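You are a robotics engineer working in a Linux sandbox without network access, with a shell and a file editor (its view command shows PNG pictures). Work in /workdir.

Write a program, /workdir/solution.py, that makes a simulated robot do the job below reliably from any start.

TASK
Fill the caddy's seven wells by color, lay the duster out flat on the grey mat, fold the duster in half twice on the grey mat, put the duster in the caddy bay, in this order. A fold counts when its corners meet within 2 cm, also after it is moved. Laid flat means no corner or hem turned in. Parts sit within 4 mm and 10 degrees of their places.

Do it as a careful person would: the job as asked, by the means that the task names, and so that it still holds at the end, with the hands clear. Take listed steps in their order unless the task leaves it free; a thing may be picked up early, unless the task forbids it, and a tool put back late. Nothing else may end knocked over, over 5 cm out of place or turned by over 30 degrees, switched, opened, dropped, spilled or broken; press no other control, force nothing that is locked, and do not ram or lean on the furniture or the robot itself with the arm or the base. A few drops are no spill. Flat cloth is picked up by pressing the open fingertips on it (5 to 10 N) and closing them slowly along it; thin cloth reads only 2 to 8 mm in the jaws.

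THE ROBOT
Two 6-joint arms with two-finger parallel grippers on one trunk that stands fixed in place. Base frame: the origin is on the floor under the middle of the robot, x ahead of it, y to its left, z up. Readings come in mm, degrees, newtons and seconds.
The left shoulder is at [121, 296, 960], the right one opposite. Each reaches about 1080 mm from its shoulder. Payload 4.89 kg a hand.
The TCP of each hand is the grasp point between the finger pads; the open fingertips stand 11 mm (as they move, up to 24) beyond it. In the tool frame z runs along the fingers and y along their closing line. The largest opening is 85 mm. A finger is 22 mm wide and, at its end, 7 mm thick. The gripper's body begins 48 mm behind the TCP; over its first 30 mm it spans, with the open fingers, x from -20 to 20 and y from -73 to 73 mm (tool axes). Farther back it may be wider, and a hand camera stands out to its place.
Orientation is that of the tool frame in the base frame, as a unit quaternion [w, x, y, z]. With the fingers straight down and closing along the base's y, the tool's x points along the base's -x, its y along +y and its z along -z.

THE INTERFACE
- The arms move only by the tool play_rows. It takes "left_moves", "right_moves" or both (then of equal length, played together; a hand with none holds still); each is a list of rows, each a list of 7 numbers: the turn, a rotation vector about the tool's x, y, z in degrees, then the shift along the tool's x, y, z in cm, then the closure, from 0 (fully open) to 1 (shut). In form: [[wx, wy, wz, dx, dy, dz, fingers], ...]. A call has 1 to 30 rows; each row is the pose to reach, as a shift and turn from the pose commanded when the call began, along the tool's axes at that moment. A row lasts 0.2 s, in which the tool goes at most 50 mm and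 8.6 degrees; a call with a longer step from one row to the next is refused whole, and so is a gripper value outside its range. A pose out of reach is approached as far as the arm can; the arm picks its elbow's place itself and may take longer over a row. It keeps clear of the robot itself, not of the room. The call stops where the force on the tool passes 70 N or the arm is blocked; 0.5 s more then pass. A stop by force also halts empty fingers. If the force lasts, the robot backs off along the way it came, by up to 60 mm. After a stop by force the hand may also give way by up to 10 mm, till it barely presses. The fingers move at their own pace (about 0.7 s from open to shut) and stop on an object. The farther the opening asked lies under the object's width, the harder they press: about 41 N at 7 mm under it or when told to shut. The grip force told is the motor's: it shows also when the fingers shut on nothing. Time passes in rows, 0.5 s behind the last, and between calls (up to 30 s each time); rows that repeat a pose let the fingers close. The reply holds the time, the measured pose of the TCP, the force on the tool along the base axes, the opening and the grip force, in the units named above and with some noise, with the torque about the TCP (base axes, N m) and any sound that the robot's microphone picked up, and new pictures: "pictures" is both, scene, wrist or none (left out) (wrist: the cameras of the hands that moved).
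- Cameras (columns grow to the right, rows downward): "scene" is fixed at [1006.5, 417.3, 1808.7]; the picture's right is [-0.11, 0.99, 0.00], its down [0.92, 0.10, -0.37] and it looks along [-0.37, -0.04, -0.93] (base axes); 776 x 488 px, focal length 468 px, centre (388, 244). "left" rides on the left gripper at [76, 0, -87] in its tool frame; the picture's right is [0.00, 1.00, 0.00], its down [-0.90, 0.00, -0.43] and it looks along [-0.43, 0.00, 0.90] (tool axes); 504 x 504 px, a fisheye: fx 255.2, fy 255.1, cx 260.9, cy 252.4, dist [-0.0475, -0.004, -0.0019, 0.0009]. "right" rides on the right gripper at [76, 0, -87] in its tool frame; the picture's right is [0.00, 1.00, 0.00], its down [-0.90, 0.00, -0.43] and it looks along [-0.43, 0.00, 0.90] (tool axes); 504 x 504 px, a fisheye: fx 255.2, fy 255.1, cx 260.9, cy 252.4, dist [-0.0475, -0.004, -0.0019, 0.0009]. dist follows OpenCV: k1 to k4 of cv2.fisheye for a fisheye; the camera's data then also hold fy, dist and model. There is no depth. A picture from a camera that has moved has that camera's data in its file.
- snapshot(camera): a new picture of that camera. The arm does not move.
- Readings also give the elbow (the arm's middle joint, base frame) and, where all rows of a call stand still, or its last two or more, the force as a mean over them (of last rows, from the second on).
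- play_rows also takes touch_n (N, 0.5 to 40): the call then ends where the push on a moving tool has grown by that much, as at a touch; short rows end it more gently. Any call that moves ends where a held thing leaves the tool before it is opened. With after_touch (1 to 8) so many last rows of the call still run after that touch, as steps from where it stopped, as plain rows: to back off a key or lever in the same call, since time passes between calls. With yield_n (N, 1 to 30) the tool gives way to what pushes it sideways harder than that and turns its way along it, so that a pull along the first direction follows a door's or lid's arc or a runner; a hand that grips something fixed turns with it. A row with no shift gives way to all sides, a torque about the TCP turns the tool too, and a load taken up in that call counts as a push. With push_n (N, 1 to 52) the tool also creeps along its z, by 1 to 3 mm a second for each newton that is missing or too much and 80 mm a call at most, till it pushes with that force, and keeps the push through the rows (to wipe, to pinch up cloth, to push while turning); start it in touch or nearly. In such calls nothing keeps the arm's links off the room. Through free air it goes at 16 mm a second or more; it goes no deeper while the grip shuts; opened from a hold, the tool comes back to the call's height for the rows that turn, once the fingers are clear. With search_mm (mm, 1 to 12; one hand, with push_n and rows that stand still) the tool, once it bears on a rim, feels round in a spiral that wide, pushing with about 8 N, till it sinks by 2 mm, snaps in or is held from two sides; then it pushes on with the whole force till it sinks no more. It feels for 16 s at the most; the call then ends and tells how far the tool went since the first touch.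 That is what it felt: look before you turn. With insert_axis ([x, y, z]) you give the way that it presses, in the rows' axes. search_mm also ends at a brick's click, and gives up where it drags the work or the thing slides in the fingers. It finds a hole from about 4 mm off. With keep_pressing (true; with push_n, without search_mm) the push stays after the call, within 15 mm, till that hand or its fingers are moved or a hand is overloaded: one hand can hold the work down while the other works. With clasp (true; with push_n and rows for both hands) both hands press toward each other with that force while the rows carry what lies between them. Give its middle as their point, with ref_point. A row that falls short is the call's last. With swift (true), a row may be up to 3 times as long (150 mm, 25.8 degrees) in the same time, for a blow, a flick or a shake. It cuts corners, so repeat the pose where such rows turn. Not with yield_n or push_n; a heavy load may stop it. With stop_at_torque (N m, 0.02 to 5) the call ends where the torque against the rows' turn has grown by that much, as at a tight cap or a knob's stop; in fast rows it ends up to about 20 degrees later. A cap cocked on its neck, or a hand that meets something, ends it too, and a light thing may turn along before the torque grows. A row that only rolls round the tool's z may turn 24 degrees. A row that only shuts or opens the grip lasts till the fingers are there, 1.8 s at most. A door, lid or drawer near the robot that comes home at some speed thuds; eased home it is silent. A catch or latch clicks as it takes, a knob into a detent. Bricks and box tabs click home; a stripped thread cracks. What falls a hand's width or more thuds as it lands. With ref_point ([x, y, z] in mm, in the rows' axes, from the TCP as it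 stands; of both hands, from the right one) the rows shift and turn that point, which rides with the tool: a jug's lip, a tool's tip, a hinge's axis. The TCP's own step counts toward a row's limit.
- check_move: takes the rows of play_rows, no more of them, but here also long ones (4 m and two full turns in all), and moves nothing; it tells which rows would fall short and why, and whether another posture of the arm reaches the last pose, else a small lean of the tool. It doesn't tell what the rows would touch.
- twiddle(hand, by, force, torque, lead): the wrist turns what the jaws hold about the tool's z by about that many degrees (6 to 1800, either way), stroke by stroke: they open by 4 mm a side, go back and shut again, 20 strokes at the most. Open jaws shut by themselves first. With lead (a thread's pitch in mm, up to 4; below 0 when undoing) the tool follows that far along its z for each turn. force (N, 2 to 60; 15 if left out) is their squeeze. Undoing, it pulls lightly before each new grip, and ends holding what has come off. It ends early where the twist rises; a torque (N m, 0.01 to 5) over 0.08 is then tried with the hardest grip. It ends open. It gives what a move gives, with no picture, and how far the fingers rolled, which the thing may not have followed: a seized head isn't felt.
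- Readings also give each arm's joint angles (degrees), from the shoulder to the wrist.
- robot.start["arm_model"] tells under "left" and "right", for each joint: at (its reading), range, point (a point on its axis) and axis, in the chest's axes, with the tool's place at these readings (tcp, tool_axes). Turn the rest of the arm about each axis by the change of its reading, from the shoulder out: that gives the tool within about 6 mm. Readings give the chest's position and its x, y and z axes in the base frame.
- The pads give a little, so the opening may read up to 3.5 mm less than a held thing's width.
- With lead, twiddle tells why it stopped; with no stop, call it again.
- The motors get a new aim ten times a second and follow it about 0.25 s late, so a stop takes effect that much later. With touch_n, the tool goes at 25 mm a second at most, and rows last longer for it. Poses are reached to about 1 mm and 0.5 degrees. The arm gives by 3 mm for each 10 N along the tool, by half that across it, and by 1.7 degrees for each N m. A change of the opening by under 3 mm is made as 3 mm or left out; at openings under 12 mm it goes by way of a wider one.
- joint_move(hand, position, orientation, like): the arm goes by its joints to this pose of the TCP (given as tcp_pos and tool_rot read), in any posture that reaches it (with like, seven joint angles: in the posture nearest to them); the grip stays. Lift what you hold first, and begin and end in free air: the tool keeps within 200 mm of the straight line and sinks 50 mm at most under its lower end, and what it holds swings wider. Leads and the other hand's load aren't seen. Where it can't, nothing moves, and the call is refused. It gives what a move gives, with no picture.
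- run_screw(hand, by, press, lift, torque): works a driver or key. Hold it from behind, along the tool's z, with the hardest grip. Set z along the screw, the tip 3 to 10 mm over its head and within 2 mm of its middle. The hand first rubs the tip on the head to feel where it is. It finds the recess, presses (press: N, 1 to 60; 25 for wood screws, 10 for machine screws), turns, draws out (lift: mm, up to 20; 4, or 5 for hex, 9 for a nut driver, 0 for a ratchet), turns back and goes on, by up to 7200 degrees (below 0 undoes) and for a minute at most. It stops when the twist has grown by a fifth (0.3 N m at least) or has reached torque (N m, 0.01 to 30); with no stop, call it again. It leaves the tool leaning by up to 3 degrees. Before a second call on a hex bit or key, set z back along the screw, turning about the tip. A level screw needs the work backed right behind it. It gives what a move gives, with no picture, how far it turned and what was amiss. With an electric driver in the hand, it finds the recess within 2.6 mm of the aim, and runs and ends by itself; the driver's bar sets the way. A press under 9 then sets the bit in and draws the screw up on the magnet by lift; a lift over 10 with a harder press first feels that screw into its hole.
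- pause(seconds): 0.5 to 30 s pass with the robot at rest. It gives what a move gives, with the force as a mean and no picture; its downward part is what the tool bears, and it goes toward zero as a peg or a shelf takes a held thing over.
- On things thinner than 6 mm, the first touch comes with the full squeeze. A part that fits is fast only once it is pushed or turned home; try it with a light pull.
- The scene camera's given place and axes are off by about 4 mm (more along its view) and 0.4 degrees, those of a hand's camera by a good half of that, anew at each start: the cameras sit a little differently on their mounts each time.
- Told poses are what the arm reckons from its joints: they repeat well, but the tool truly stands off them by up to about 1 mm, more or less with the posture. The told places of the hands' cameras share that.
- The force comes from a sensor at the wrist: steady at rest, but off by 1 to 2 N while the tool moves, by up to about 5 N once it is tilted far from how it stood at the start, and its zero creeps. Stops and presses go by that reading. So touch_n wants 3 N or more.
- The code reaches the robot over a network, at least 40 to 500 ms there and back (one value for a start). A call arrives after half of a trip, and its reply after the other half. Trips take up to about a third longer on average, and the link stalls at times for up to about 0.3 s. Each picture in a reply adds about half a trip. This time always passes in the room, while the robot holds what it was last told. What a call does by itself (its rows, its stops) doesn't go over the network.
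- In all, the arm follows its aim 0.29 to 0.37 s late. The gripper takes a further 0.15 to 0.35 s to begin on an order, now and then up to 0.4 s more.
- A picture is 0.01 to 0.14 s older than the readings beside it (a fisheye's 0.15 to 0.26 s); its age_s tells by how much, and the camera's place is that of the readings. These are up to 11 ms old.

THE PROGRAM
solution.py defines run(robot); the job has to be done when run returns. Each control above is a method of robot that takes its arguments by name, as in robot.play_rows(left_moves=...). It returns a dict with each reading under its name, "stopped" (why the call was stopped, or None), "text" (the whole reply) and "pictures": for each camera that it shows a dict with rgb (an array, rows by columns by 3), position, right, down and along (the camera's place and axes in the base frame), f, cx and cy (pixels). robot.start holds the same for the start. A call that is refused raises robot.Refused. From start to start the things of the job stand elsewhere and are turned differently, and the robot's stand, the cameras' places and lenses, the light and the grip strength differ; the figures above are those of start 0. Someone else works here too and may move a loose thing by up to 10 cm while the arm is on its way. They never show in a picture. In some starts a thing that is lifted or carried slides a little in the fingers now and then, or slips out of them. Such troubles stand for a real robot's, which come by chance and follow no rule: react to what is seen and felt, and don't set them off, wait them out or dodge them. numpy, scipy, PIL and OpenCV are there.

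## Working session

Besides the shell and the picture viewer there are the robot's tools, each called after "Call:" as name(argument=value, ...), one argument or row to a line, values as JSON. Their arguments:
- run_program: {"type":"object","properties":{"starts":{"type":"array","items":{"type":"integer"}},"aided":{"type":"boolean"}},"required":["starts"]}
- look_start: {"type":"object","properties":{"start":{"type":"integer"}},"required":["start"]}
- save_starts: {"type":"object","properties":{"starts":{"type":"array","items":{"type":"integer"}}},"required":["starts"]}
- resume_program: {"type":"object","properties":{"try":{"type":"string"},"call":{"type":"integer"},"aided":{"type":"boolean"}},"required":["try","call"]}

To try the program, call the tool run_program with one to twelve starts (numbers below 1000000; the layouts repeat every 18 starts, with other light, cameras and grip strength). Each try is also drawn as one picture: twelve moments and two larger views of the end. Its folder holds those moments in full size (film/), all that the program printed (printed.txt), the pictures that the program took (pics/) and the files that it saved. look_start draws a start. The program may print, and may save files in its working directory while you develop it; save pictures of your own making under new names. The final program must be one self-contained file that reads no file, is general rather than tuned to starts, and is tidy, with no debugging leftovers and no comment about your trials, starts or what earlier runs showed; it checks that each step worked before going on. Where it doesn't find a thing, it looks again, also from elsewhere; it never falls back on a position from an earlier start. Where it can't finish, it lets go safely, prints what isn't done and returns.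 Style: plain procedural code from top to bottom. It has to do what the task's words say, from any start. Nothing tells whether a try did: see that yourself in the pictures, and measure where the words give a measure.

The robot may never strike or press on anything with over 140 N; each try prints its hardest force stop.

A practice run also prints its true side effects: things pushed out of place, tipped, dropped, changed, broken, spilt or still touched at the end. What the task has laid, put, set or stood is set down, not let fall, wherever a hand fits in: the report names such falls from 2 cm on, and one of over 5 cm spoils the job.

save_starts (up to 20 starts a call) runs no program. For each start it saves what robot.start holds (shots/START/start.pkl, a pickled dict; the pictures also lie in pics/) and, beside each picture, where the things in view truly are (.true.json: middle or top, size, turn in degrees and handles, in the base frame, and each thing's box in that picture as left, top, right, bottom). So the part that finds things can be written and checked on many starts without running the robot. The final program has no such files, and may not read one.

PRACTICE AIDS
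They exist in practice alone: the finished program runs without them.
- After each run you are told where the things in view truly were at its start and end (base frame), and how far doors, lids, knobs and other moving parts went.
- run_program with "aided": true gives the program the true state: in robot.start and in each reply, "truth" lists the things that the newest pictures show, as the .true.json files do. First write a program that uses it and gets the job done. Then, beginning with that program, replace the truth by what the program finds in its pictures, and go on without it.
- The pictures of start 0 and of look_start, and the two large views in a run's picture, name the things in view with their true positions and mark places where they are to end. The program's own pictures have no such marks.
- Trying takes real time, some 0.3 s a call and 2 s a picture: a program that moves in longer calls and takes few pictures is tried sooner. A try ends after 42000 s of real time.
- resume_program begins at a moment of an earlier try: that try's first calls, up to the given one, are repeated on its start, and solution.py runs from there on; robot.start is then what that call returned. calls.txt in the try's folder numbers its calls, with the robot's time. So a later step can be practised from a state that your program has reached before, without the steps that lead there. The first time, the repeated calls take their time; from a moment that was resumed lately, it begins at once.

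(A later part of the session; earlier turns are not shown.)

View /workdir/my/a.png

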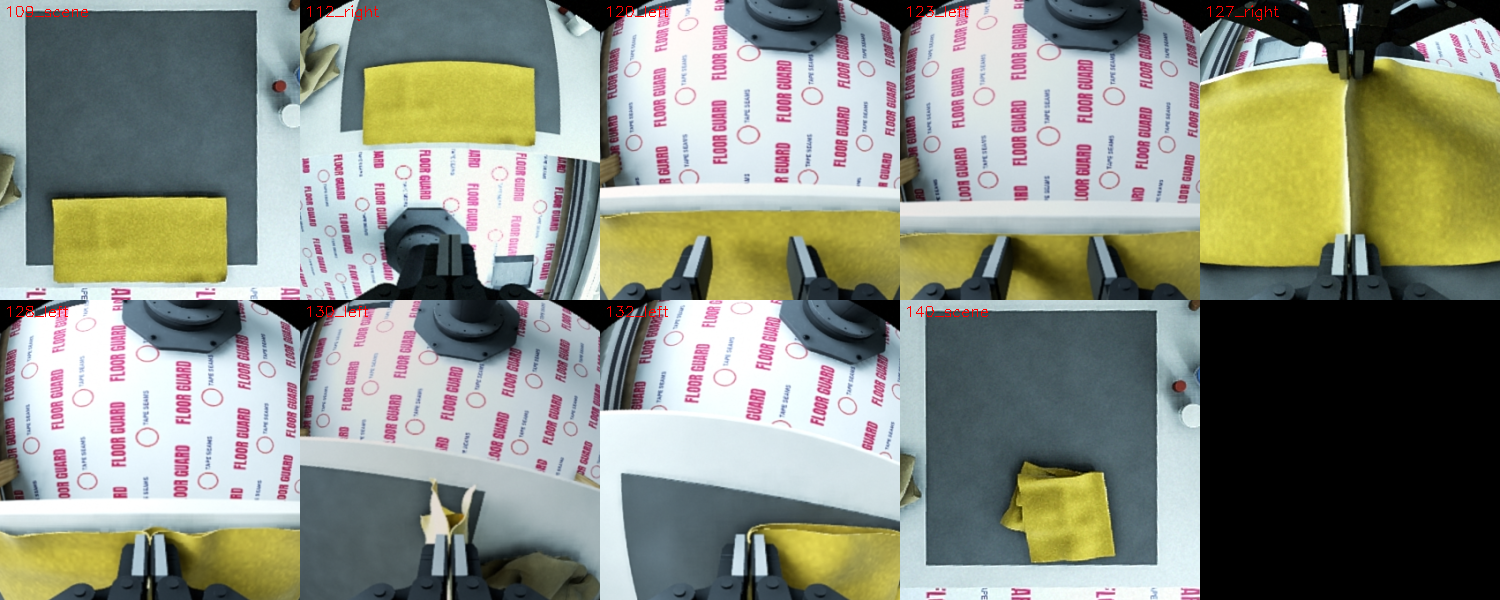

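```bash
cd /workdir; wc -l dev/*.py; cat dev/core.py
```

```text
  113 dev/aid.py
  527 dev/cloth.py
  156 dev/core.py
   40 dev/dbg.py
    8 dev/e1.py
    9 dev/e2.py
   16 dev/e3.py
    8 dev/e4.py
   16 dev/e5.py
   92 dev/kin.py
   11 dev/last.py
   20 dev/lib.py
  425 dev/parts.py
   10 dev/pv.py
   12 dev/sc.py
  130 dev/see.py
   20 dev/show.py
   12 dev/t1.py
    8 dev/t2.py
   30 dev/t3.py
   26 dev/t3b.py
    9 dev/t3c.py
   16 dev/t4.py
   10 dev/t5.py
    6 dev/t6.py
   18 dev/t7.py
   14 dev/t8.py
   15 dev/t_det.py
   30 dev/util.py
    7 dev/v.py
    7 dev/wr.py
 1821 total
import itertools

import cv2
import numpy as np
from scipy import ndimage
from scipy.optimize import least_squares, linear_sum_assignment
from scipy.spatial.transform import Rotation

HANDS = ('left', 'right')
UP = np.array([0.0, 0.0, 1.0])
LENS = np.array([76.0, 0.0, -87.0])        # hand camera, tool frame
TABLE, MAT_TOP = 720.0, 722.0
MAT_HALF = np.array([200.0, 220.0])
WALLS = np.array([715.0, 345.0])           # at the bench's end and behind it, from the mat's middle
ARM_RADIUS = 65.0
HAND_BULK = np.array([[85.0, 0.0, -92.0], [0.0, 62.0, -58.0], [0.0, -62.0, -58.0]])

S = {}                                     # robot, newest readings and what has been found


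class Trouble(Exception):
    """A step that can't be finished."""


# ---------------------------------------------------------------- geometry

def unit(v):
    v = np.asarray(v, float)
    return v / (np.linalg.norm(v) + 1e-12)


def dist(a, b):
    return np.linalg.norm(np.asarray(a)[..., :2] - np.asarray(b)[..., :2], axis=-1)


def at(xy, z):
    return np.array([xy[0], xy[1], z], float)


def heading(deg):
    return np.array([np.cos(np.radians(deg)), np.sin(np.radians(deg))])


def bearing(v):
    return float(np.degrees(np.arctan2(v[1], v[0])))


def wrap(deg):
    return (deg + 180.0) % 360.0 - 180.0


def axes(deg):
    """Rows: the x and y directions of a frame turned by `deg`."""
    return np.array([heading(deg), heading(deg + 90.0)])


def turn(axis, deg):
    x, y, z = unit(axis)
    K = np.array([[0.0, -z, y], [z, 0.0, -x], [-y, x, 0.0]])
    return np.eye(3) + np.sin(np.radians(deg)) * K + (1.0 - np.cos(np.radians(deg))) * K @ K


def tool_rot(yaw, tilt=0.0):
    """Fingers down, camera behind them as seen along `yaw`, fingertips swung forward by `tilt`."""
    return turn(UP, yaw) @ turn([0, 1, 0], 180.0 - tilt)


def reach_rot(yaw, tilt):
    """Fingertips swung toward `yaw` by `tilt`, with the camera above them."""
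    return tool_rot(yaw + 180.0, -tilt)


# ---------------------------------------------------------------- readings and moves, in the bench's frame

def to_bench(p):
    return S['bench'] @ (np.asarray(p, float) - S['origin'])


def note(reply):
    S['now'].update({k: v for k, v in reply.items() if k != 'pictures'})
    return reply


def pose(hand):
    w, x, y, z = S['now'][hand + '_tool_rot']
    return to_bench(S['now'][hand + '_tcp_pos']), S['bench'] @ Rotation.from_quat([x, y, z, w]).as_matrix()


def width(hand):
    return S['now'][hand + '_grip_width']


def force(hand):
    return S['bench'] @ S['now'][hand + '_force']


def closure(opening):
    return float(np.clip(1.0 - opening / 85.0, 0.0, 1.0))


def finger_length(opening):
    """How far the fingertips stand beyond the TCP."""
    return float(np.interp(opening, [0, 20, 42, 60, 85], [23.5, 23.3, 21.8, 18.5, 10.7]))


def sample(hand, stops, speed):
    """Poses and openings, one for each row, along straight legs through `stops` (place, rotation, opening, rows)."""
    p, R = pose(hand)
    w = S['opening'][hand]
    rows = []
    for stop in stops:
        q, Q, v, n = (old if new is None else new for old, new in zip((p, R, w, 1), (*stop, None, None, None)))
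        spin = Rotation.from_matrix(R.T @ Q).as_rotvec()
        n = int(np.ceil(max(n, np.linalg.norm(q - p) / (0.2 * speed), np.degrees(np.linalg.norm(spin)) / 8.0)))
        rows += [(p + t * (q - p), R @ Rotation.from_rotvec(t * spin).as_matrix(), w + t * (v - w)) for t in np.arange(1, n + 1) / n]
        p, R, w = q, Q, v
    return rows


def play(tracks, **options):
    """Plays the rows of one or both hands; tells whether they all ran."""
    n = max(len(track) for track in tracks.values())
    for first in range(0, n, 30):
        moves = {}
        for hand, track in tracks.items():
            p, R = pose(hand)
            rows = (track + [track[-1]] * n)[first:min(first + 30, n)]
            moves[hand + '_moves'] = [[*np.degrees(Rotation.from_matrix(R.T @ Q).as_rotvec()).tolist(), *(R.T @ (q - p) / 10).tolist(), closure(w)]
                                      for q, Q, w in rows]
            S['opening'][hand] = rows[-1][2]
        reply = note(S['robot'].play_rows(**moves, **options))
        if reply['stopped'] or 'short by' in reply['text']:
            if not options: log('SHORT', (reply['stopped'] or '')[:70], [l[-130:] for l in reply['text'].split('\n') if 'short by' in l]) #DBG
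            return False
    return True


def move(hand, *stops, speed=220.0, **options):
    return play({hand: sample(hand, stops, speed)}, **options)


def placed(pic):
    """A picture with its camera's place and axes in the bench's frame."""
    return {**pic, 'position': to_bench(pic['position']), **{k: S['bench'] @ pic[k] for k in ('right', 'down', 'along')}}


def snap(camera):
    pic = placed(note(S['robot'].snapshot(camera=camera))['pictures'][camera])
    pic['position'] = pic['position'] + S['lens_shift'][camera] @ [pic['right'], pic['down'], pic['along']]
    return pic


def begin(robot):
    S.update(robot=robot, now=dict(robot.start), origin=np.zeros(3), bench=np.eye(3), arms=read_arms(robot.start))
    S['opening'] = {hand: width(hand) for hand in HANDS}
    S['lens_shift'] = {camera: np.zeros(3) for camera in (*HANDS, 'scene')}
```

```bash
cd /workdir; cat dev/cloth.py
```

```text
# ---------------------------------------------------------------- seeing the duster

SIDE = 298.0                               # of the flat duster
NEAREST_PINCH = 385.0                      # to a shoulder: a folded arm doesn't press evenly


def yellowness(rgb):
    return np.nan_to_num((rgb[..., :2].min(-1) - rgb[..., 2]) / (rgb[..., :2].max(-1) + 20.0))


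def disc(radius):
    return cv2.getStructuringElement(cv2.MORPH_ELLIPSE, (2 * radius + 1, 2 * radius + 1))


def duster_outline(pic, z=MAT_TOP + 2.0):
    """Points 1 mm apart round the largest strongly yellow patch of the bench, counter-clockwise; None if there is none."""
    grid = plan_grid((130.0, 10.0), (560.0, 330.0), 1.0)
    yellow = cv2.GaussianBlur(yellowness(colours(pic, grid, z)), (0, 0), 1.0)
    if np.sum(yellow > 0.36) < 1500:
        return None
    level = np.percentile(yellow[yellow > 0.36], 75)
    core = cv2.morphologyEx(np.uint8(yellow > 0.66 * level), cv2.MORPH_OPEN, disc(2))
    mask = cv2.morphologyEx(cv2.dilate(core, disc(4)) & (yellow > 0.42 * level), cv2.MORPH_CLOSE, disc(2))
    rings = cv2.findContours(mask, cv2.RETR_EXTERNAL, cv2.CHAIN_APPROX_NONE)[0]
    if not rings:
        return None
    column, row = max(rings, key=cv2.contourArea)[::-1, 0].T
    ring = ndimage.gaussian_filter1d(grid[row, column], 1.5, axis=0, mode='wrap')
    run = np.cumsum(dist(ring, np.roll(ring, 1, 0)))
    return np.column_stack([np.interp(np.arange(run[-1]), run, c, period=run[-1]) for c in ring.T])


def share(ring):
    """How much of the flat duster an outline covers."""
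    return cv2.contourArea(np.float32(ring)) / SIDE ** 2


def cross(a, b):
    return a[..., 0] * b[..., 1] - a[..., 1] * b[..., 0]


def stretch(ring, first, last):
    return np.roll(ring, -first, 0)[:(last - first) % len(ring) + 1]


def line_through(points):
    along, spot = cv2.fitLine(np.float32(points), cv2.DIST_HUBER, 1.0, 0.01, 0.01).reshape(2, 2).astype(float)
    return spot, along * np.sign(along @ (points[-1] - points[0]) + 1e-9)


def meeting(a, b):
    return a[0] + a[1] * cross(b[0] - a[0], b[1]) / (cross(a[1], b[1]) + 1e-9)


def four_corners(ring):
    """Where the four sides of a roughly square-cornered outline meet, counter-clockwise."""
    marks = np.sort(cv2.convexHull(np.float32(ring[::4]), returnPoints=False)[:, 0]) * 4
    hull = ring[marks]
    spans = cross(hull[None, :, None] - hull[:, None, None], hull[None, None, :] - hull[:, None, None])
    i, j = np.unravel_index((spans.max(2) - spans.min(2)).argmax(), spans.shape[:2])
    marks = np.sort(marks[[i, spans[i, j].argmin(), j, spans[i, j].argmax()]])
    sides = [stretch(ring, a, b) for a, b in zip(marks, np.roll(marks, -1))]
    lines = [line_through(side[len(side) // 12:len(side) - len(side) // 12]) for side in sides]
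    return np.array([meeting(lines[k - 1], lines[k]) for k in range(4)])


def likely_corners(ring):
    """Points of an outline that may be corners of the cloth: how unlike one each is, its index, and the directions of its two hems."""
    onward, back = (np.roll(ring, -step, 0) - ring for step in (30, -30))
    angle = np.degrees(np.arctan2(cross(onward, back), np.sum(onward * back, 1))) % 360.0
    found = []
    for k in np.flatnonzero((ndimage.minimum_filter1d(angle, 61, mode='wrap') == angle) & (angle < 135.0)):
        hems = stretch(ring, k + 10, k + 70), stretch(ring, k - 70, k - 10)[::-1]
        lines = [line_through(hem) for hem in hems]
        bent = sum(abs(cross(hem - spot, along)).max() for hem, (spot, along) in zip(hems, lines))
        skew = abs(wrap(bearing(lines[1][1]) - bearing(lines[0][1]) - 90.0))
        found.append((min(bent / 5.0, 2.0) + skew / 15.0 + min(dist(meeting(*lines), ring[k]) / 15.0, 1.5), k, lines[0][1], lines[1][1]))
    return found


def hem_at(pic, spot, outward):
    """Where the yellow ends on a line through `spot`."""
    grid = plan_grid(spot, (30.0, 8.0), 0.5, bearing(outward))
    profile = yellowness(colours(pic, grid, MAT_TOP + 1.0)).mean(0)
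    return grid[16, np.convolve(profile, [-1, -1, -1, -1, 0, 1, 1, 1, 1], 'valid').argmax() + 4]


def survey():
    """The duster's outline with both hands drawn back."""
    for hand in HANDS + HANDS:
        park(hand)
    ring = duster_outline(snap('scene'))
    dbg_cloth('survey') #DBG
    for spot in [(0.0, -60.0), (300.0, -60.0), (0.0, 160.0), (300.0, 160.0)]:
        if ring is not None and share(ring) > 0.08:
            return ring
        ring = duster_outline(without_hand(look_from(S['lead'], np.array(spot), 1090.0, 0.0)))
        park(S['lead'])
    raise Trouble('the duster is not to be seen')


def measure(centre, yaw, z):
    """The duster's outline seen from above along `yaw`, which makes it truest across that line."""
    hand, height = S['lead'], 1100.0
    views = [(at(centre[:2] - 0.2 * (height - TABLE) * heading(a), height) - reach_rot(a, 8.0) @ LENS, reach_rot(a, 8.0)) for a in (yaw, yaw + 180.0)]
    views += [(at(centre[:2] + 0.2 * (height - TABLE) * heading(a), height) - tool_rot(a, 8.0) @ LENS, tool_rot(a, 8.0)) for a in (yaw, yaw + 180.0)]
    views = [view for view in views if margin(hand, *view) > 0.0]
    if views:
        travel(hand, *views[0], 0.0)
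    ring = duster_outline(without_hand(look(hand) if views else look_from(hand, centre, height, 0.0)), z)
    park(hand)
    return ring


# ---------------------------------------------------------------- planning for one or both hands

def tip_pose(tip, R, opening=0.0):
    """The TCP's place with the fingertips over `tip` and their lowest edge at its height."""
    return tip - finger_length(opening) * R[:, 2] + 11.0 * abs(R[2, 0]) * UP


def arm_gap(poses):
    """The least gap between the two arms, taken as chains of balls."""
    chains = []
    for hand, (p, R) in poses.items():
        base, elbow, fore, neck, wrist, _ = posture(hand, p, R)[2]
        side, flange = neck - fore, p - 110.0 * R[:, 2]
        links = [(base + side, elbow + side, 70.0), (elbow, fore, 50.0), (neck, wrist, 50.0), (wrist, flange, 50.0), (flange, p, 30.0), (flange, p + R @ LENS, 30.0)]
        chains.append(np.concatenate([np.linspace([*a, radius], [*b, radius], 12) for a, b, radius in links]))
    a, b = chains[0][:, None], chains[-1]
    return np.min(np.linalg.norm(a[..., :3] - b[:, :3], axis=2) - a[..., 3] - b[:, 3]) if len(chains) > 1 else np.inf


def reaching(hand, tip, R, opening=0.0):
    """TCP and rotation that bring the fingertips to `tip`, swung outward as far as the reach asks for, and that swing
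    (degrees; infinite if none does). Near the bench both fingertips stay at one height."""
    low = tip[2] < MAT_TOP + 20.0
    axis = np.cross(at(tip - shoulder(hand), 0.0), UP)
    axis = R[:, 1] * np.sign(R[:, 1] @ axis + 1e-9) if low else axis
    for swing in range(0, 58, 3):
        Q = turn(axis, swing) @ R
        if min(margin(hand, tip_pose(tip + rise * UP, Q), Q) for rise in (0.0, 70.0 * low)) > 6.0:
            return tip_pose(tip, Q, opening), Q, swing
    return tip_pose(tip, R, opening), R, np.inf


def splayed(tip, yaw, other):
    """The tool's rotation along `yaw`, leaning away from the other hand's fingertips where they are close."""
    return tool_rot(yaw, np.clip((240.0 - dist(tip, other)) / 5.0, 0.0, 22.0) * np.sign(heading(yaw) @ (other - tip)[:2]))


def plan_ways(ways, leans=None):
    """Fingertip places and rotations along each hand's way, a list of places and closing directions that begins with the pinch;
    None if the arms can't go there. `leans` may give, by hand, the tilt to keep toward the left of the closing direction."""
    choices = []
    for (hand, way), other in zip(ways.items(), reversed(ways.values())):
        choices.append([])
        for side in (90.0, -90.0):
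            track = [(tip, tool_rot(closing + side, leans[hand] * side / 90.0) if leans else splayed(tip, closing + side, near)) for (tip, closing), (near, _) in zip(way, other)]
            poses = [reaching(hand, *stop) for stop in track]
            swings, rolls = np.array([(swing, posture(hand, p, R)[1]) for p, R, swing in poses]).T
            if swings.max() < np.inf and np.all(abs(np.diff(rolls)) < 150.0) and dist(way[0][0], shoulder(hand)) > NEAREST_PINCH:
                choices[-1].append((swings.max() + 2 * swings[0] + abs(rolls).max() / 10, track, [stop[:2] for stop in poses]))
    for combination in sorted(itertools.product(*choices), key=lambda c: sum(choice[0] for choice in c)):
        if all(arm_gap(dict(zip(ways, poses))) > 12.0 for poses in zip(*[choice[2] for choice in combination])):
            return dict(zip(ways, [choice[1] for choice in combination]))
    return None


def bar_ways(grips, route):
    """Ways for two hands that hold the ends of a line of cloth. `grips` gives each hand's pinch as place and closing direction,
    `route` the line's middle, height, bearing from the left hand to the right, and length."""
    ways = {}
    for hand, sign in zip(HANDS, (-0.5, 0.5)):
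        xy, closing = grips[hand]
        ways[hand] = [(at(xy, MAT_TOP), closing)]
        across = 90.0 * np.sign(wrap(closing - route[0][2]))
        ways[hand] += [(at(middle + sign * length * heading(yaw), MAT_TOP + z), yaw + across) for middle, z, yaw, length in route]
    return ways


def swung(grips, height, start, yaw):
    """A route that lifts a line of cloth to this height and takes it, turning, to a new place."""
    line = grips['right'][0] - grips['left'][0]
    middle, length = (grips['right'][0] + grips['left'][0]) / 2, np.linalg.norm(line)
    turning = wrap(yaw - bearing(line))
    steps = [(0.0, 60.0), (0.25, height), (0.5, height), (0.75, height), (1.0, height)]
    return [(middle + t * (start - middle), z, bearing(line) + t * turning, length) for t, z in steps]


# ---------------------------------------------------------------- handling cloth

def together(*legs, speed=150.0, **options):
    """Moves hands in step. Each leg gives, by hand, (place, rotation, opening) and the least number of rows."""
    now = {hand: (*pose(hand), S['opening'][hand]) for stops, _ in legs for hand in stops}
    tracks = {hand: [] for hand in now}
    for stops, rows in legs:
        for hand, old in now.items():
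            now[hand] = p, R, _ = [a if b is None else b for a, b in zip(old, (*stops.get(hand, ()), None, None, None))]
            rows = max(rows, np.linalg.norm(p - old[0]) / (0.2 * speed), np.degrees(Rotation.from_matrix(old[1].T @ R).magnitude()) / 8.0)
        for hand in now:
            tracks[hand].append((*now[hand], np.ceil(rows)))
    return play({hand: sample(hand, track, speed) for hand, track in tracks.items()}, **options)


def shifted(hands, shift):
    return {hand: (pose(hand)[0] + shift,) for hand in hands}


def opened(hands, opening):
    return {hand: (None, None, opening) for hand in hands}


def has_cloth(hands):
    return all(width(hand) > 0.8 for hand in hands)


def press(grips, opening, push=7.5):
    """Sets the open fingertips on the cloth, at a place and with a rotation for each hand."""
    over = lambda z: {hand: (tip_pose(at(xy, MAT_TOP + z), R, opening), R, opening) for hand, (xy, R) in grips.items()}
    together((over(22.0), 2), (over(7.0), 3))
    together((opened(grips, opening), 7), push_n=push)


def gather(hands, push=7.5):
    """Closes the pressed fingers slowly along the cloth and eases off."""
    if not together((opened(hands, 0.0), 9), ({}, 2), push_n=push) and 'force' not in (S['now']['stopped'] or ''):
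        together((opened(hands, 0.0), 1), ({}, 3), push_n=push)
    log('  gathered', [(round(force(hand)[2], 1), width(hand)) for hand in hands], S['now']['stopped'] or '') #DBG
    together((shifted(hands, 6.0 * UP), 2), ({}, 2))
    return has_cloth(hands)


def follow(tracks, first, last=None, speed=130.0):
    """Takes the held cloth along a part of the planned tracks, keeping each hand as far off its track as it is now.
    Tells whether the cloth is still in the fingers."""
    off = {hand: track[first - 1][1].T @ at(fingertips(hand) - track[first - 1][0], 0.0) for hand, track in tracks.items()}
    legs = [({hand: reaching(hand, tip + at(R @ off[hand], 0.0), R)[:2] for hand, (tip, R) in zip(tracks, stops)}, 1) for stops in zip(*tracks.values())]
    arrived = together(*legs[first:last], speed=speed)
    if not arrived: log('LOST', [width(hand) for hand in HANDS]) #DBG
    return has_cloth(tracks) and (arrived or together(legs[first:last][-1], speed=speed) or has_cloth(tracks))


def fingertips(hand):
    p, R = pose(hand)
    return p + finger_length(S['opening'][hand]) * R[:, 2]


def rise_clear(hands):
    """Lifts the empty hands off the bench, drawing the right one aside where the arms would meet."""
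    together((shifted(hands, 26.0 * UP), 3))
    (p, R), left = pose('right'), pose('left')
    if arm_gap({'left': left, 'right': (p + 70.0 * UP, R)}) < 25.0:
        aside = [p + at(120.0 * heading(yaw), 15.0) for yaw in range(0, 360, 30)]
        move('right', (max(aside, key=lambda q: min(arm_gap({'left': left, 'right': (q, R)}), 3.0 * margin('right', q, R))), R))
    together((shifted(hands, 35.0 * UP), 2))


def let_go(hands, opening=30.0):
    """Lowers whatever is still held to the bench, opens and rises."""
    for hand in hands:
        tip = fingertips(hand)
        if has_cloth([hand]) and S['opening'][hand] == 0.0 and tip[2] > MAT_TOP + 35.0:
            move(hand, reaching(hand, at(np.clip(tip[:2], -130.0, 130.0), MAT_TOP + 25.0), pose(hand)[1])[:2], speed=130.0)
    together((opened(hands, opening), 3), ({}, 2))
    rise_clear(hands)


def stroke(hand, start, end, R, opening):
    """Sweeps the fingertips just over the cloth, which lays down what stands up, and rises."""
    (p, P, _), (q, Q, _) = (reaching(hand, at(xy, MAT_TOP + 3.5), R, opening) for xy in (start, end))
    move(hand, (p + 10.0 * UP, P), (p, P, None, 3), (q, Q, None, 11))
    move(hand, (pose(hand)[0] + 55.0 * UP, None))


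def pinch_corners(tracks, corners):
    """Looks at each corner from close above, corrects the aim by what it sees, and pinches."""
    grips = {}
    for hand, (corner, inward) in corners.items():
        xy, R = tracks[hand][0][0][:2], reaching(hand, *tracks[hand][0])[1]
        travel(hand, tip_pose(at(xy, MAT_TOP + 70.0), R), R, 85.0)
        ring = duster_outline(look(hand))
        near = [] if ring is None else ring[dist(ring, corner) < 28.0]
        if len(near) < 20:
            return False
        seen = near[np.argmin(near @ inward)]
        log('  corner', hand, corner, seen - corner) #DBG
        grips[hand] = xy + seen - corner, R
    press(grips, 45.0)
    return gather(list(grips))


# ---------------------------------------------------------------- laying the duster flat

def drag_by_corner(ring, corners):
    """Draws the duster across the mat by one corner, which opens it out behind."""
    hand, goal = S['lead'], np.array([-110.0, -10.0] if ring[:, 0].mean() > 50.0 else [230.0, -70.0])
    ahead = unit(goal - ring.mean(0))
    for _, k, onward, back in sorted(corners, key=lambda c: c[0] - ring[c[1]] @ ahead / 40.0):
        inward = unit(onward + back)
        hem, across = sorted((onward, back), key=lambda along: -along @ ahead)
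        xy, closing = ring[k] + 31.0 * hem + 13.0 * across, bearing(hem)
        trailing = closing + wrap(bearing(-ahead) - bearing(inward))
        way = [(at(xy, MAT_TOP), closing), (at(xy + 25.0 * ahead, MAT_TOP + 60.0), closing), (at(xy + 0.35 * (goal - xy), MAT_TOP + 70.0), trailing)]
        way += [(at(goal - short * ahead, MAT_TOP + z), trailing) for short, z in ((30.0, 65.0), (-5.0, 35.0), (0.0, 18.0))]
        tracks = plan_ways({hand: way})
        if tracks:
            log('drag', ring[k], closing) #DBG
            if pinch_corners(tracks, {hand: (ring[k], inward)}):
                follow(tracks, 1)
            let_go([hand], 45.0)
            return


def plan_lay(ring, a, b):
    """Tracks that hang the duster from two corners and lay it out on the mat, the corners by hand, and the way that it is drawn."""
    yaw, centre = (-80.0, np.array([14.0, -30.0])) if S['oblique'] else (0.0, np.array([0.0, -48.0]))
    ahead = heading(yaw - 90.0 if S['oblique'] else yaw + 90.0)
    end = centre + (SIDE / 2 - 37.0) * ahead
    ends = [(ring[a[1]], a[2], heading(bearing(a[2]) + 90.0)), (ring[b[1]], b[3], heading(bearing(b[3]) - 90.0))]
    ends.sort(key=lambda e: e[0] @ heading(yaw))
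    grips = {hand: (corner + 16.0 * along + 15.0 * inward, bearing(inward)) for hand, (corner, along, inward) in zip(HANDS, ends)}
    route = swung(grips, 300.0, end - 305.0 * ahead, yaw)
    route += [(end - back * ahead, z, route[-1][2], SIDE - 36.0) for back, z in ((305.0, 300.0), (275.0, 250.0), (80.0, 80.0), (10.0, 25.0), (0.0, 15.0))]
    return plan_ways(bar_ways(grips, route)), {hand: (e[0], unit(e[1] + e[2])) for hand, e in zip(HANDS, ends)}, ahead


def hem_flaw(ring, a, b):
    """How unlike one whole hem the outline is between two corners. A short one must have a notch, where a pleat ends."""
    chord, hem = ring[b[1]] - ring[a[1]], stretch(ring, a[1], b[1])
    slack, aside = SIDE - np.linalg.norm(chord), cross(hem - hem[0], unit(chord))
    hull = cv2.convexHull(np.float32([*hem, hem.mean(0) + 200.0 * heading(bearing(chord) + 90.0)]))
    notch = max(cv2.pointPolygonTest(hull, tuple(point), True) for point in hem[::3])
    return a[0] + b[0] + max(slack / np.interp(notch, [4.0, 9.0], [20.0, 100.0]), -slack / 4.0 - 2.0) + aside.max() / 20.0 + 9.0 * (slack > 175.0)


def lay_by_hem(ring, corners):
    """Hangs the duster from the two likeliest ends of a hem and lays it on the mat; False if no such hem is in reach."""
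    pairs = sorted(((hem_flaw(ring, a, b), a, b) for a, b in itertools.permutations(corners, 2)), key=lambda pair: pair[0])
    log('pairs', [(round(c, 1), ring[a[1]].round(), ring[b[1]].round()) for c, a, b in pairs[:3]]) #DBG
    for flaw, a, b in pairs:
        tracks, held, ahead = plan_lay(ring, a, b) if flaw < 13.0 else (None, None, None)
        if tracks:
            if pinch_corners(tracks, held) and follow(tracks, 1, 6):
                together(({hand: reaching(hand, *track[6])[:2] for hand, track in tracks.items()}, 8), touch_n=7.0)
                log('  taut', dist(fingertips('left'), fingertips('right')).round(), force('left'), force('right'), width('left'), width('right')) #DBG
                if follow(tracks, 7):
                    middle = (fingertips('left') + fingertips('right'))[:2] / 2
                    for hand in HANDS:
                        xy = fingertips(hand)[:2]
                        move(hand, (None, None, 60.0, 4), (None, None, None, 2))
                        stroke(hand, xy, xy + 60.0 * ahead + 12.0 * unit(xy - middle), tracks[hand][-1][1], 60.0)
                        park(hand, 35.0 * (S['oblique'] and hand == 'left'))
                    return True
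            let_go(HANDS, 45.0)
            return True
    return False


def on_mat(points):
    return bool((abs(points) < MAT_HALF - 2.0).all())


def corner_lack(ring):
    """The corners that an outline's sides make, and how far it stays from each."""
    quad = four_corners(ring)
    return quad, np.array([dist(ring, corner).min() for corner in quad])


def smooth_corners(ring):
    """Strokes each curled corner outward with shut fingers."""
    quad, lack = corner_lack(ring)
    curled = [k for k in range(4) if lack[k] > 4.0]
    for hand in sorted(HANDS, key=lambda h: h != S['lead']):
        for k in list(curled):
            outward = unit(quad[k] - quad.mean(0))
            ends = quad[k] - (lack[k] + 45.0) * outward, quad[k] + 8.0 * outward
            tracks = plan_ways({hand: [(at(xy, MAT_TOP), bearing(outward)) for xy in ends]})
            if tracks:
                p, R, _ = reaching(hand, *tracks[hand][0])
                travel(hand, p + 60.0 * UP, R, 0.0)
                stroke(hand, *ends, tracks[hand][0][1], 0.0)
                curled.remove(k)
        park(hand)


def lies_flat(ring):
    if share(ring) < 0.88:
        return False
    quad, lack = corner_lack(ring)
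    sides = dist(quad, np.roll(quad, -1, 0))
    dent = max(cv2.pointPolygonTest(np.float32(quad), tuple(point), True) for point in ring[::5])
    log('flat?', round(share(ring), 3), sides.round(), np.round(lack, 1), round(dent, 1)) #DBG
    return share(ring) > 0.945 and sides.min() > SIDE - 13.0 and max(lack) < 7.0 and dent < 7.0 and on_mat(ring)


def lay_flat():
    """Drags, hangs and strokes the duster till it lies flat on the mat; tells its outline."""
    chance, strokes = np.random.default_rng(int(S['now']['clock'])), 0
    for attempt in range(V.get('tries', 16)):
        ring = survey()
        if lies_flat(ring):
            return ring
        if strokes < 2 and share(ring) > 0.925 and on_mat(ring) and 4.0 < corner_lack(ring)[1].max() < 20.0:
            smooth_corners(ring)
            strokes += 1
            continue
        strokes = 0
        corners = [(flaw + min(attempt / 4, 2.0) * chance.random(), *rest) for flaw, *rest in likely_corners(ring)]
        log('share', round(share(ring), 2), [(round(c[0], 1), ring[c[1]].round()) for c in corners]) #DBG
        if share(ring) < 0.42 or not lay_by_hem(ring, corners):
            drag_by_corner(ring, corners)
    raise Trouble('the duster does not lie flat')


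# ---------------------------------------------------------------- folding and stowing

def midline(ring, yaw):
    """The middles of the two opposite sides of an outline that lie along `yaw`, in that order."""
    quad = four_corners(ring)
    middles = (quad + np.roll(quad, -1, 0)) / 2
    k = np.argmin(middles @ heading(yaw))
    return middles[k], middles[k - 2]


def plan_fold(grips, end, yaw, ahead, steps, leans=None):
    """Tracks that lift the cloth by its middle line till both halves hang, trail them along `ahead` through `steps`
    (way left, height), and lay that line down along `yaw` at about `end`."""
    for aside, askew in sorted(itertools.product((0.0, -15.0, 15.0), (0.0, 5.0, -5.0, 10.0, -10.0)), key=lambda o: abs(o[0]) / 3 + abs(o[1])):
        onward, goal = heading(ahead + askew), end + aside * heading(yaw)
        route = swung(grips, 165.0, goal - (steps[0][0] + 5.0) * onward, yaw + askew)
        route += [(goal - back * onward, z, *route[-1][2:]) for back, z in (*steps, (20.0, 22.0), (0.0, 12.0))]
        tracks = plan_ways(bar_ways(grips, route), leans)
        if tracks:
            log('  plan', aside, askew) #DBG
            return tracks
    return None


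def fold_once(ring):
    """Lifts the flat duster by the middles of two opposite hems and lays it down doubled, the lower half a little longer."""
    a, b = midline(ring, -90.0 * S['oblique'])
    ring = measure((a + b) / 2, bearing(b - a), MAT_TOP + 2.0)
    if ring is None or share(ring) < 0.9:
        return False
    a, b = midline(ring, bearing(b - a))
    log('fold 1', a, b); dbg_cloth('flat') #DBG
    along = unit(b - a)
    grips = {'left': (a + 25.0 * along, bearing(along) + 90.0), 'right': (b - 25.0 * along, bearing(along) + 90.0)}
    if S['oblique']:
        tracks = plan_fold(grips, np.array([40.0, -116.0]), 0.0, 125.0, [(215.0, 118.0), (140.0, 92.0)])
    else:
        tracks = plan_fold(grips, np.array([0.0, -116.0]), 0.0, 90.0, [(180.0, 118.0), (120.0, 92.0)])
    if not tracks:
        return False
    grips = {hand: (grips[hand][0], reaching(hand, *tracks[hand][0])[1]) for hand in HANDS}
    for hand, (xy, R) in grips.items():
        travel(hand, tip_pose(at(xy, MAT_TOP + 70.0), R), R, 43.0)
    press(grips, 43.0)
    done = gather(HANDS) and follow(tracks, 1)
    let_go(HANDS)
    return done


def fold_again(ring):
    """Lifts the doubled duster by its middle line and lays it down in four. The fingers at the loose hems lean,
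    so that they bear on the strip by which the lower half is longer."""
    hem, crease = midline(ring, 90.0)
    ring = measure((hem + crease) / 2, bearing(crease - hem), MAT_TOP + 4.0)
    if ring is None or share(ring) < 0.4:
        return False
    hem, crease = midline(ring, bearing(crease - hem))
    log('fold 2', hem, crease); dbg_cloth('doubled') #DBG
    far, near = sorted(HANDS, key=lambda hand: hand != S['lead'])
    inward, opening = unit(crease - hem), V.get('w', 44.0)
    grips = {near: (hem + V.get('n', 12.0) * inward, bearing(inward) - 90.0), far: (crease - V.get('o', 15.0) * inward, bearing(inward) - 90.0)}
    ahead = 10.0 if S['oblique'] else 0.0
    tracks = plan_fold(grips, np.array([150.0 if S['oblique'] else 100.0, -110.0]), ahead + (90.0 if far == 'right' else -90.0), ahead, [(260.0, 125.0), (150.0, 93.0)], {near: V.get('ln', 0.0), far: -V.get('lo', 25.0)})
    if not tracks:
        return False
    grips = {hand: (grips[hand][0], reaching(hand, *tracks[hand][0])[1]) for hand in (far, near)}
    for hand, (xy, R) in grips.items():
        travel(hand, tip_pose(at(xy, MAT_TOP + 70.0), R), R, opening)
        move(hand, (tip_pose(at(xy, MAT_TOP + 22.0), R, opening), R), (None, None, None, 1))
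    seen = hem_at(snap(near), hem, -inward)
    log('  hem', (seen - hem) @ inward, [np.degrees(np.arccos(-R[2, 2])).round() for _, R in grips.values()]) #DBG
    grips[near] = grips[near][0] + seen - hem, grips[near][1]
    press(grips, opening)
    dbg_cloth('pressed', near) #DBG
    done = gather(HANDS)
    dbg_cloth('gathered', far); snap(near) #DBG
    done = done and follow(tracks, 1, 6)
    dbg_cloth('hanging', near) #DBG
    done = done and follow(tracks, 6)
    dbg_cloth('down', near) #DBG
    let_go(HANDS)
    return done


def stow(ring):
    """Takes the folded duster by the middle of its last fold and draws it over the wall into the bay."""
    hand = S['lead']
    back, front = midline(ring, 8.0)
    ring = measure((back + front) / 2, bearing(front - back) + 90.0, MAT_TOP + 6.0)
    quad = four_corners(ring)
    k = np.argmax((quad + np.roll(quad, -1, 0)) @ heading(8.0))
    fold, closing = (quad[k] + quad[k - 3]) / 2, bearing(quad[k - 3] - quad[k]) - 90.0
    outward, bay, yaw = heading(closing), on_caddy(BAY), closing + (S['caddy'][1] - closing + 45.0) % 90.0 - 45.0
    pin, ahead = fold - 30.0 * outward, heading(yaw)
    way = [(at(pin, MAT_TOP), closing), (at(pin + 5.0 * outward, MAT_TOP + 45.0), closing), (at(pin + 50.0 * outward, MAT_TOP + 100.0), closing)]
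    way += [(at(bay + step * ahead, WELL_FLOOR + z), yaw) for step, z in ((-170.0, 96.0), (-10.0, 96.0), (45.0, 50.0), (58.0, 22.0), (56.0, 12.0))]
    tracks = plan_ways({hand: way})
    log('stow', quad); dbg_cloth('packet') #DBG
    R = reaching(hand, *tracks[hand][0])[1]
    centred = lambda opening: pin + opening / 2 * outward
    travel(hand, tip_pose(at(centred(52.0), MAT_TOP + 70.0), R), R, 52.0)
    press({hand: (centred(52.0), R)}, 52.0, 7.0)
    z = pose(hand)[0][2]
    move(hand, *[(at(tip_pose(at(centred(w), z), R, w), z), R, w, 2) for w in np.linspace(46.0, 0.0, 9)], (None, None, 0.0, 2), push_n=7.0)
    move(hand, (None, None, 0.0, 3), push_n=7.0)
    dbg_cloth('scooped', hand) #DBG
    done = has_cloth([hand]) and follow(tracks, 1, speed=100.0)
    dbg_cloth('in bay', hand) #DBG
    let_go([hand], 26.0)
    return done
```

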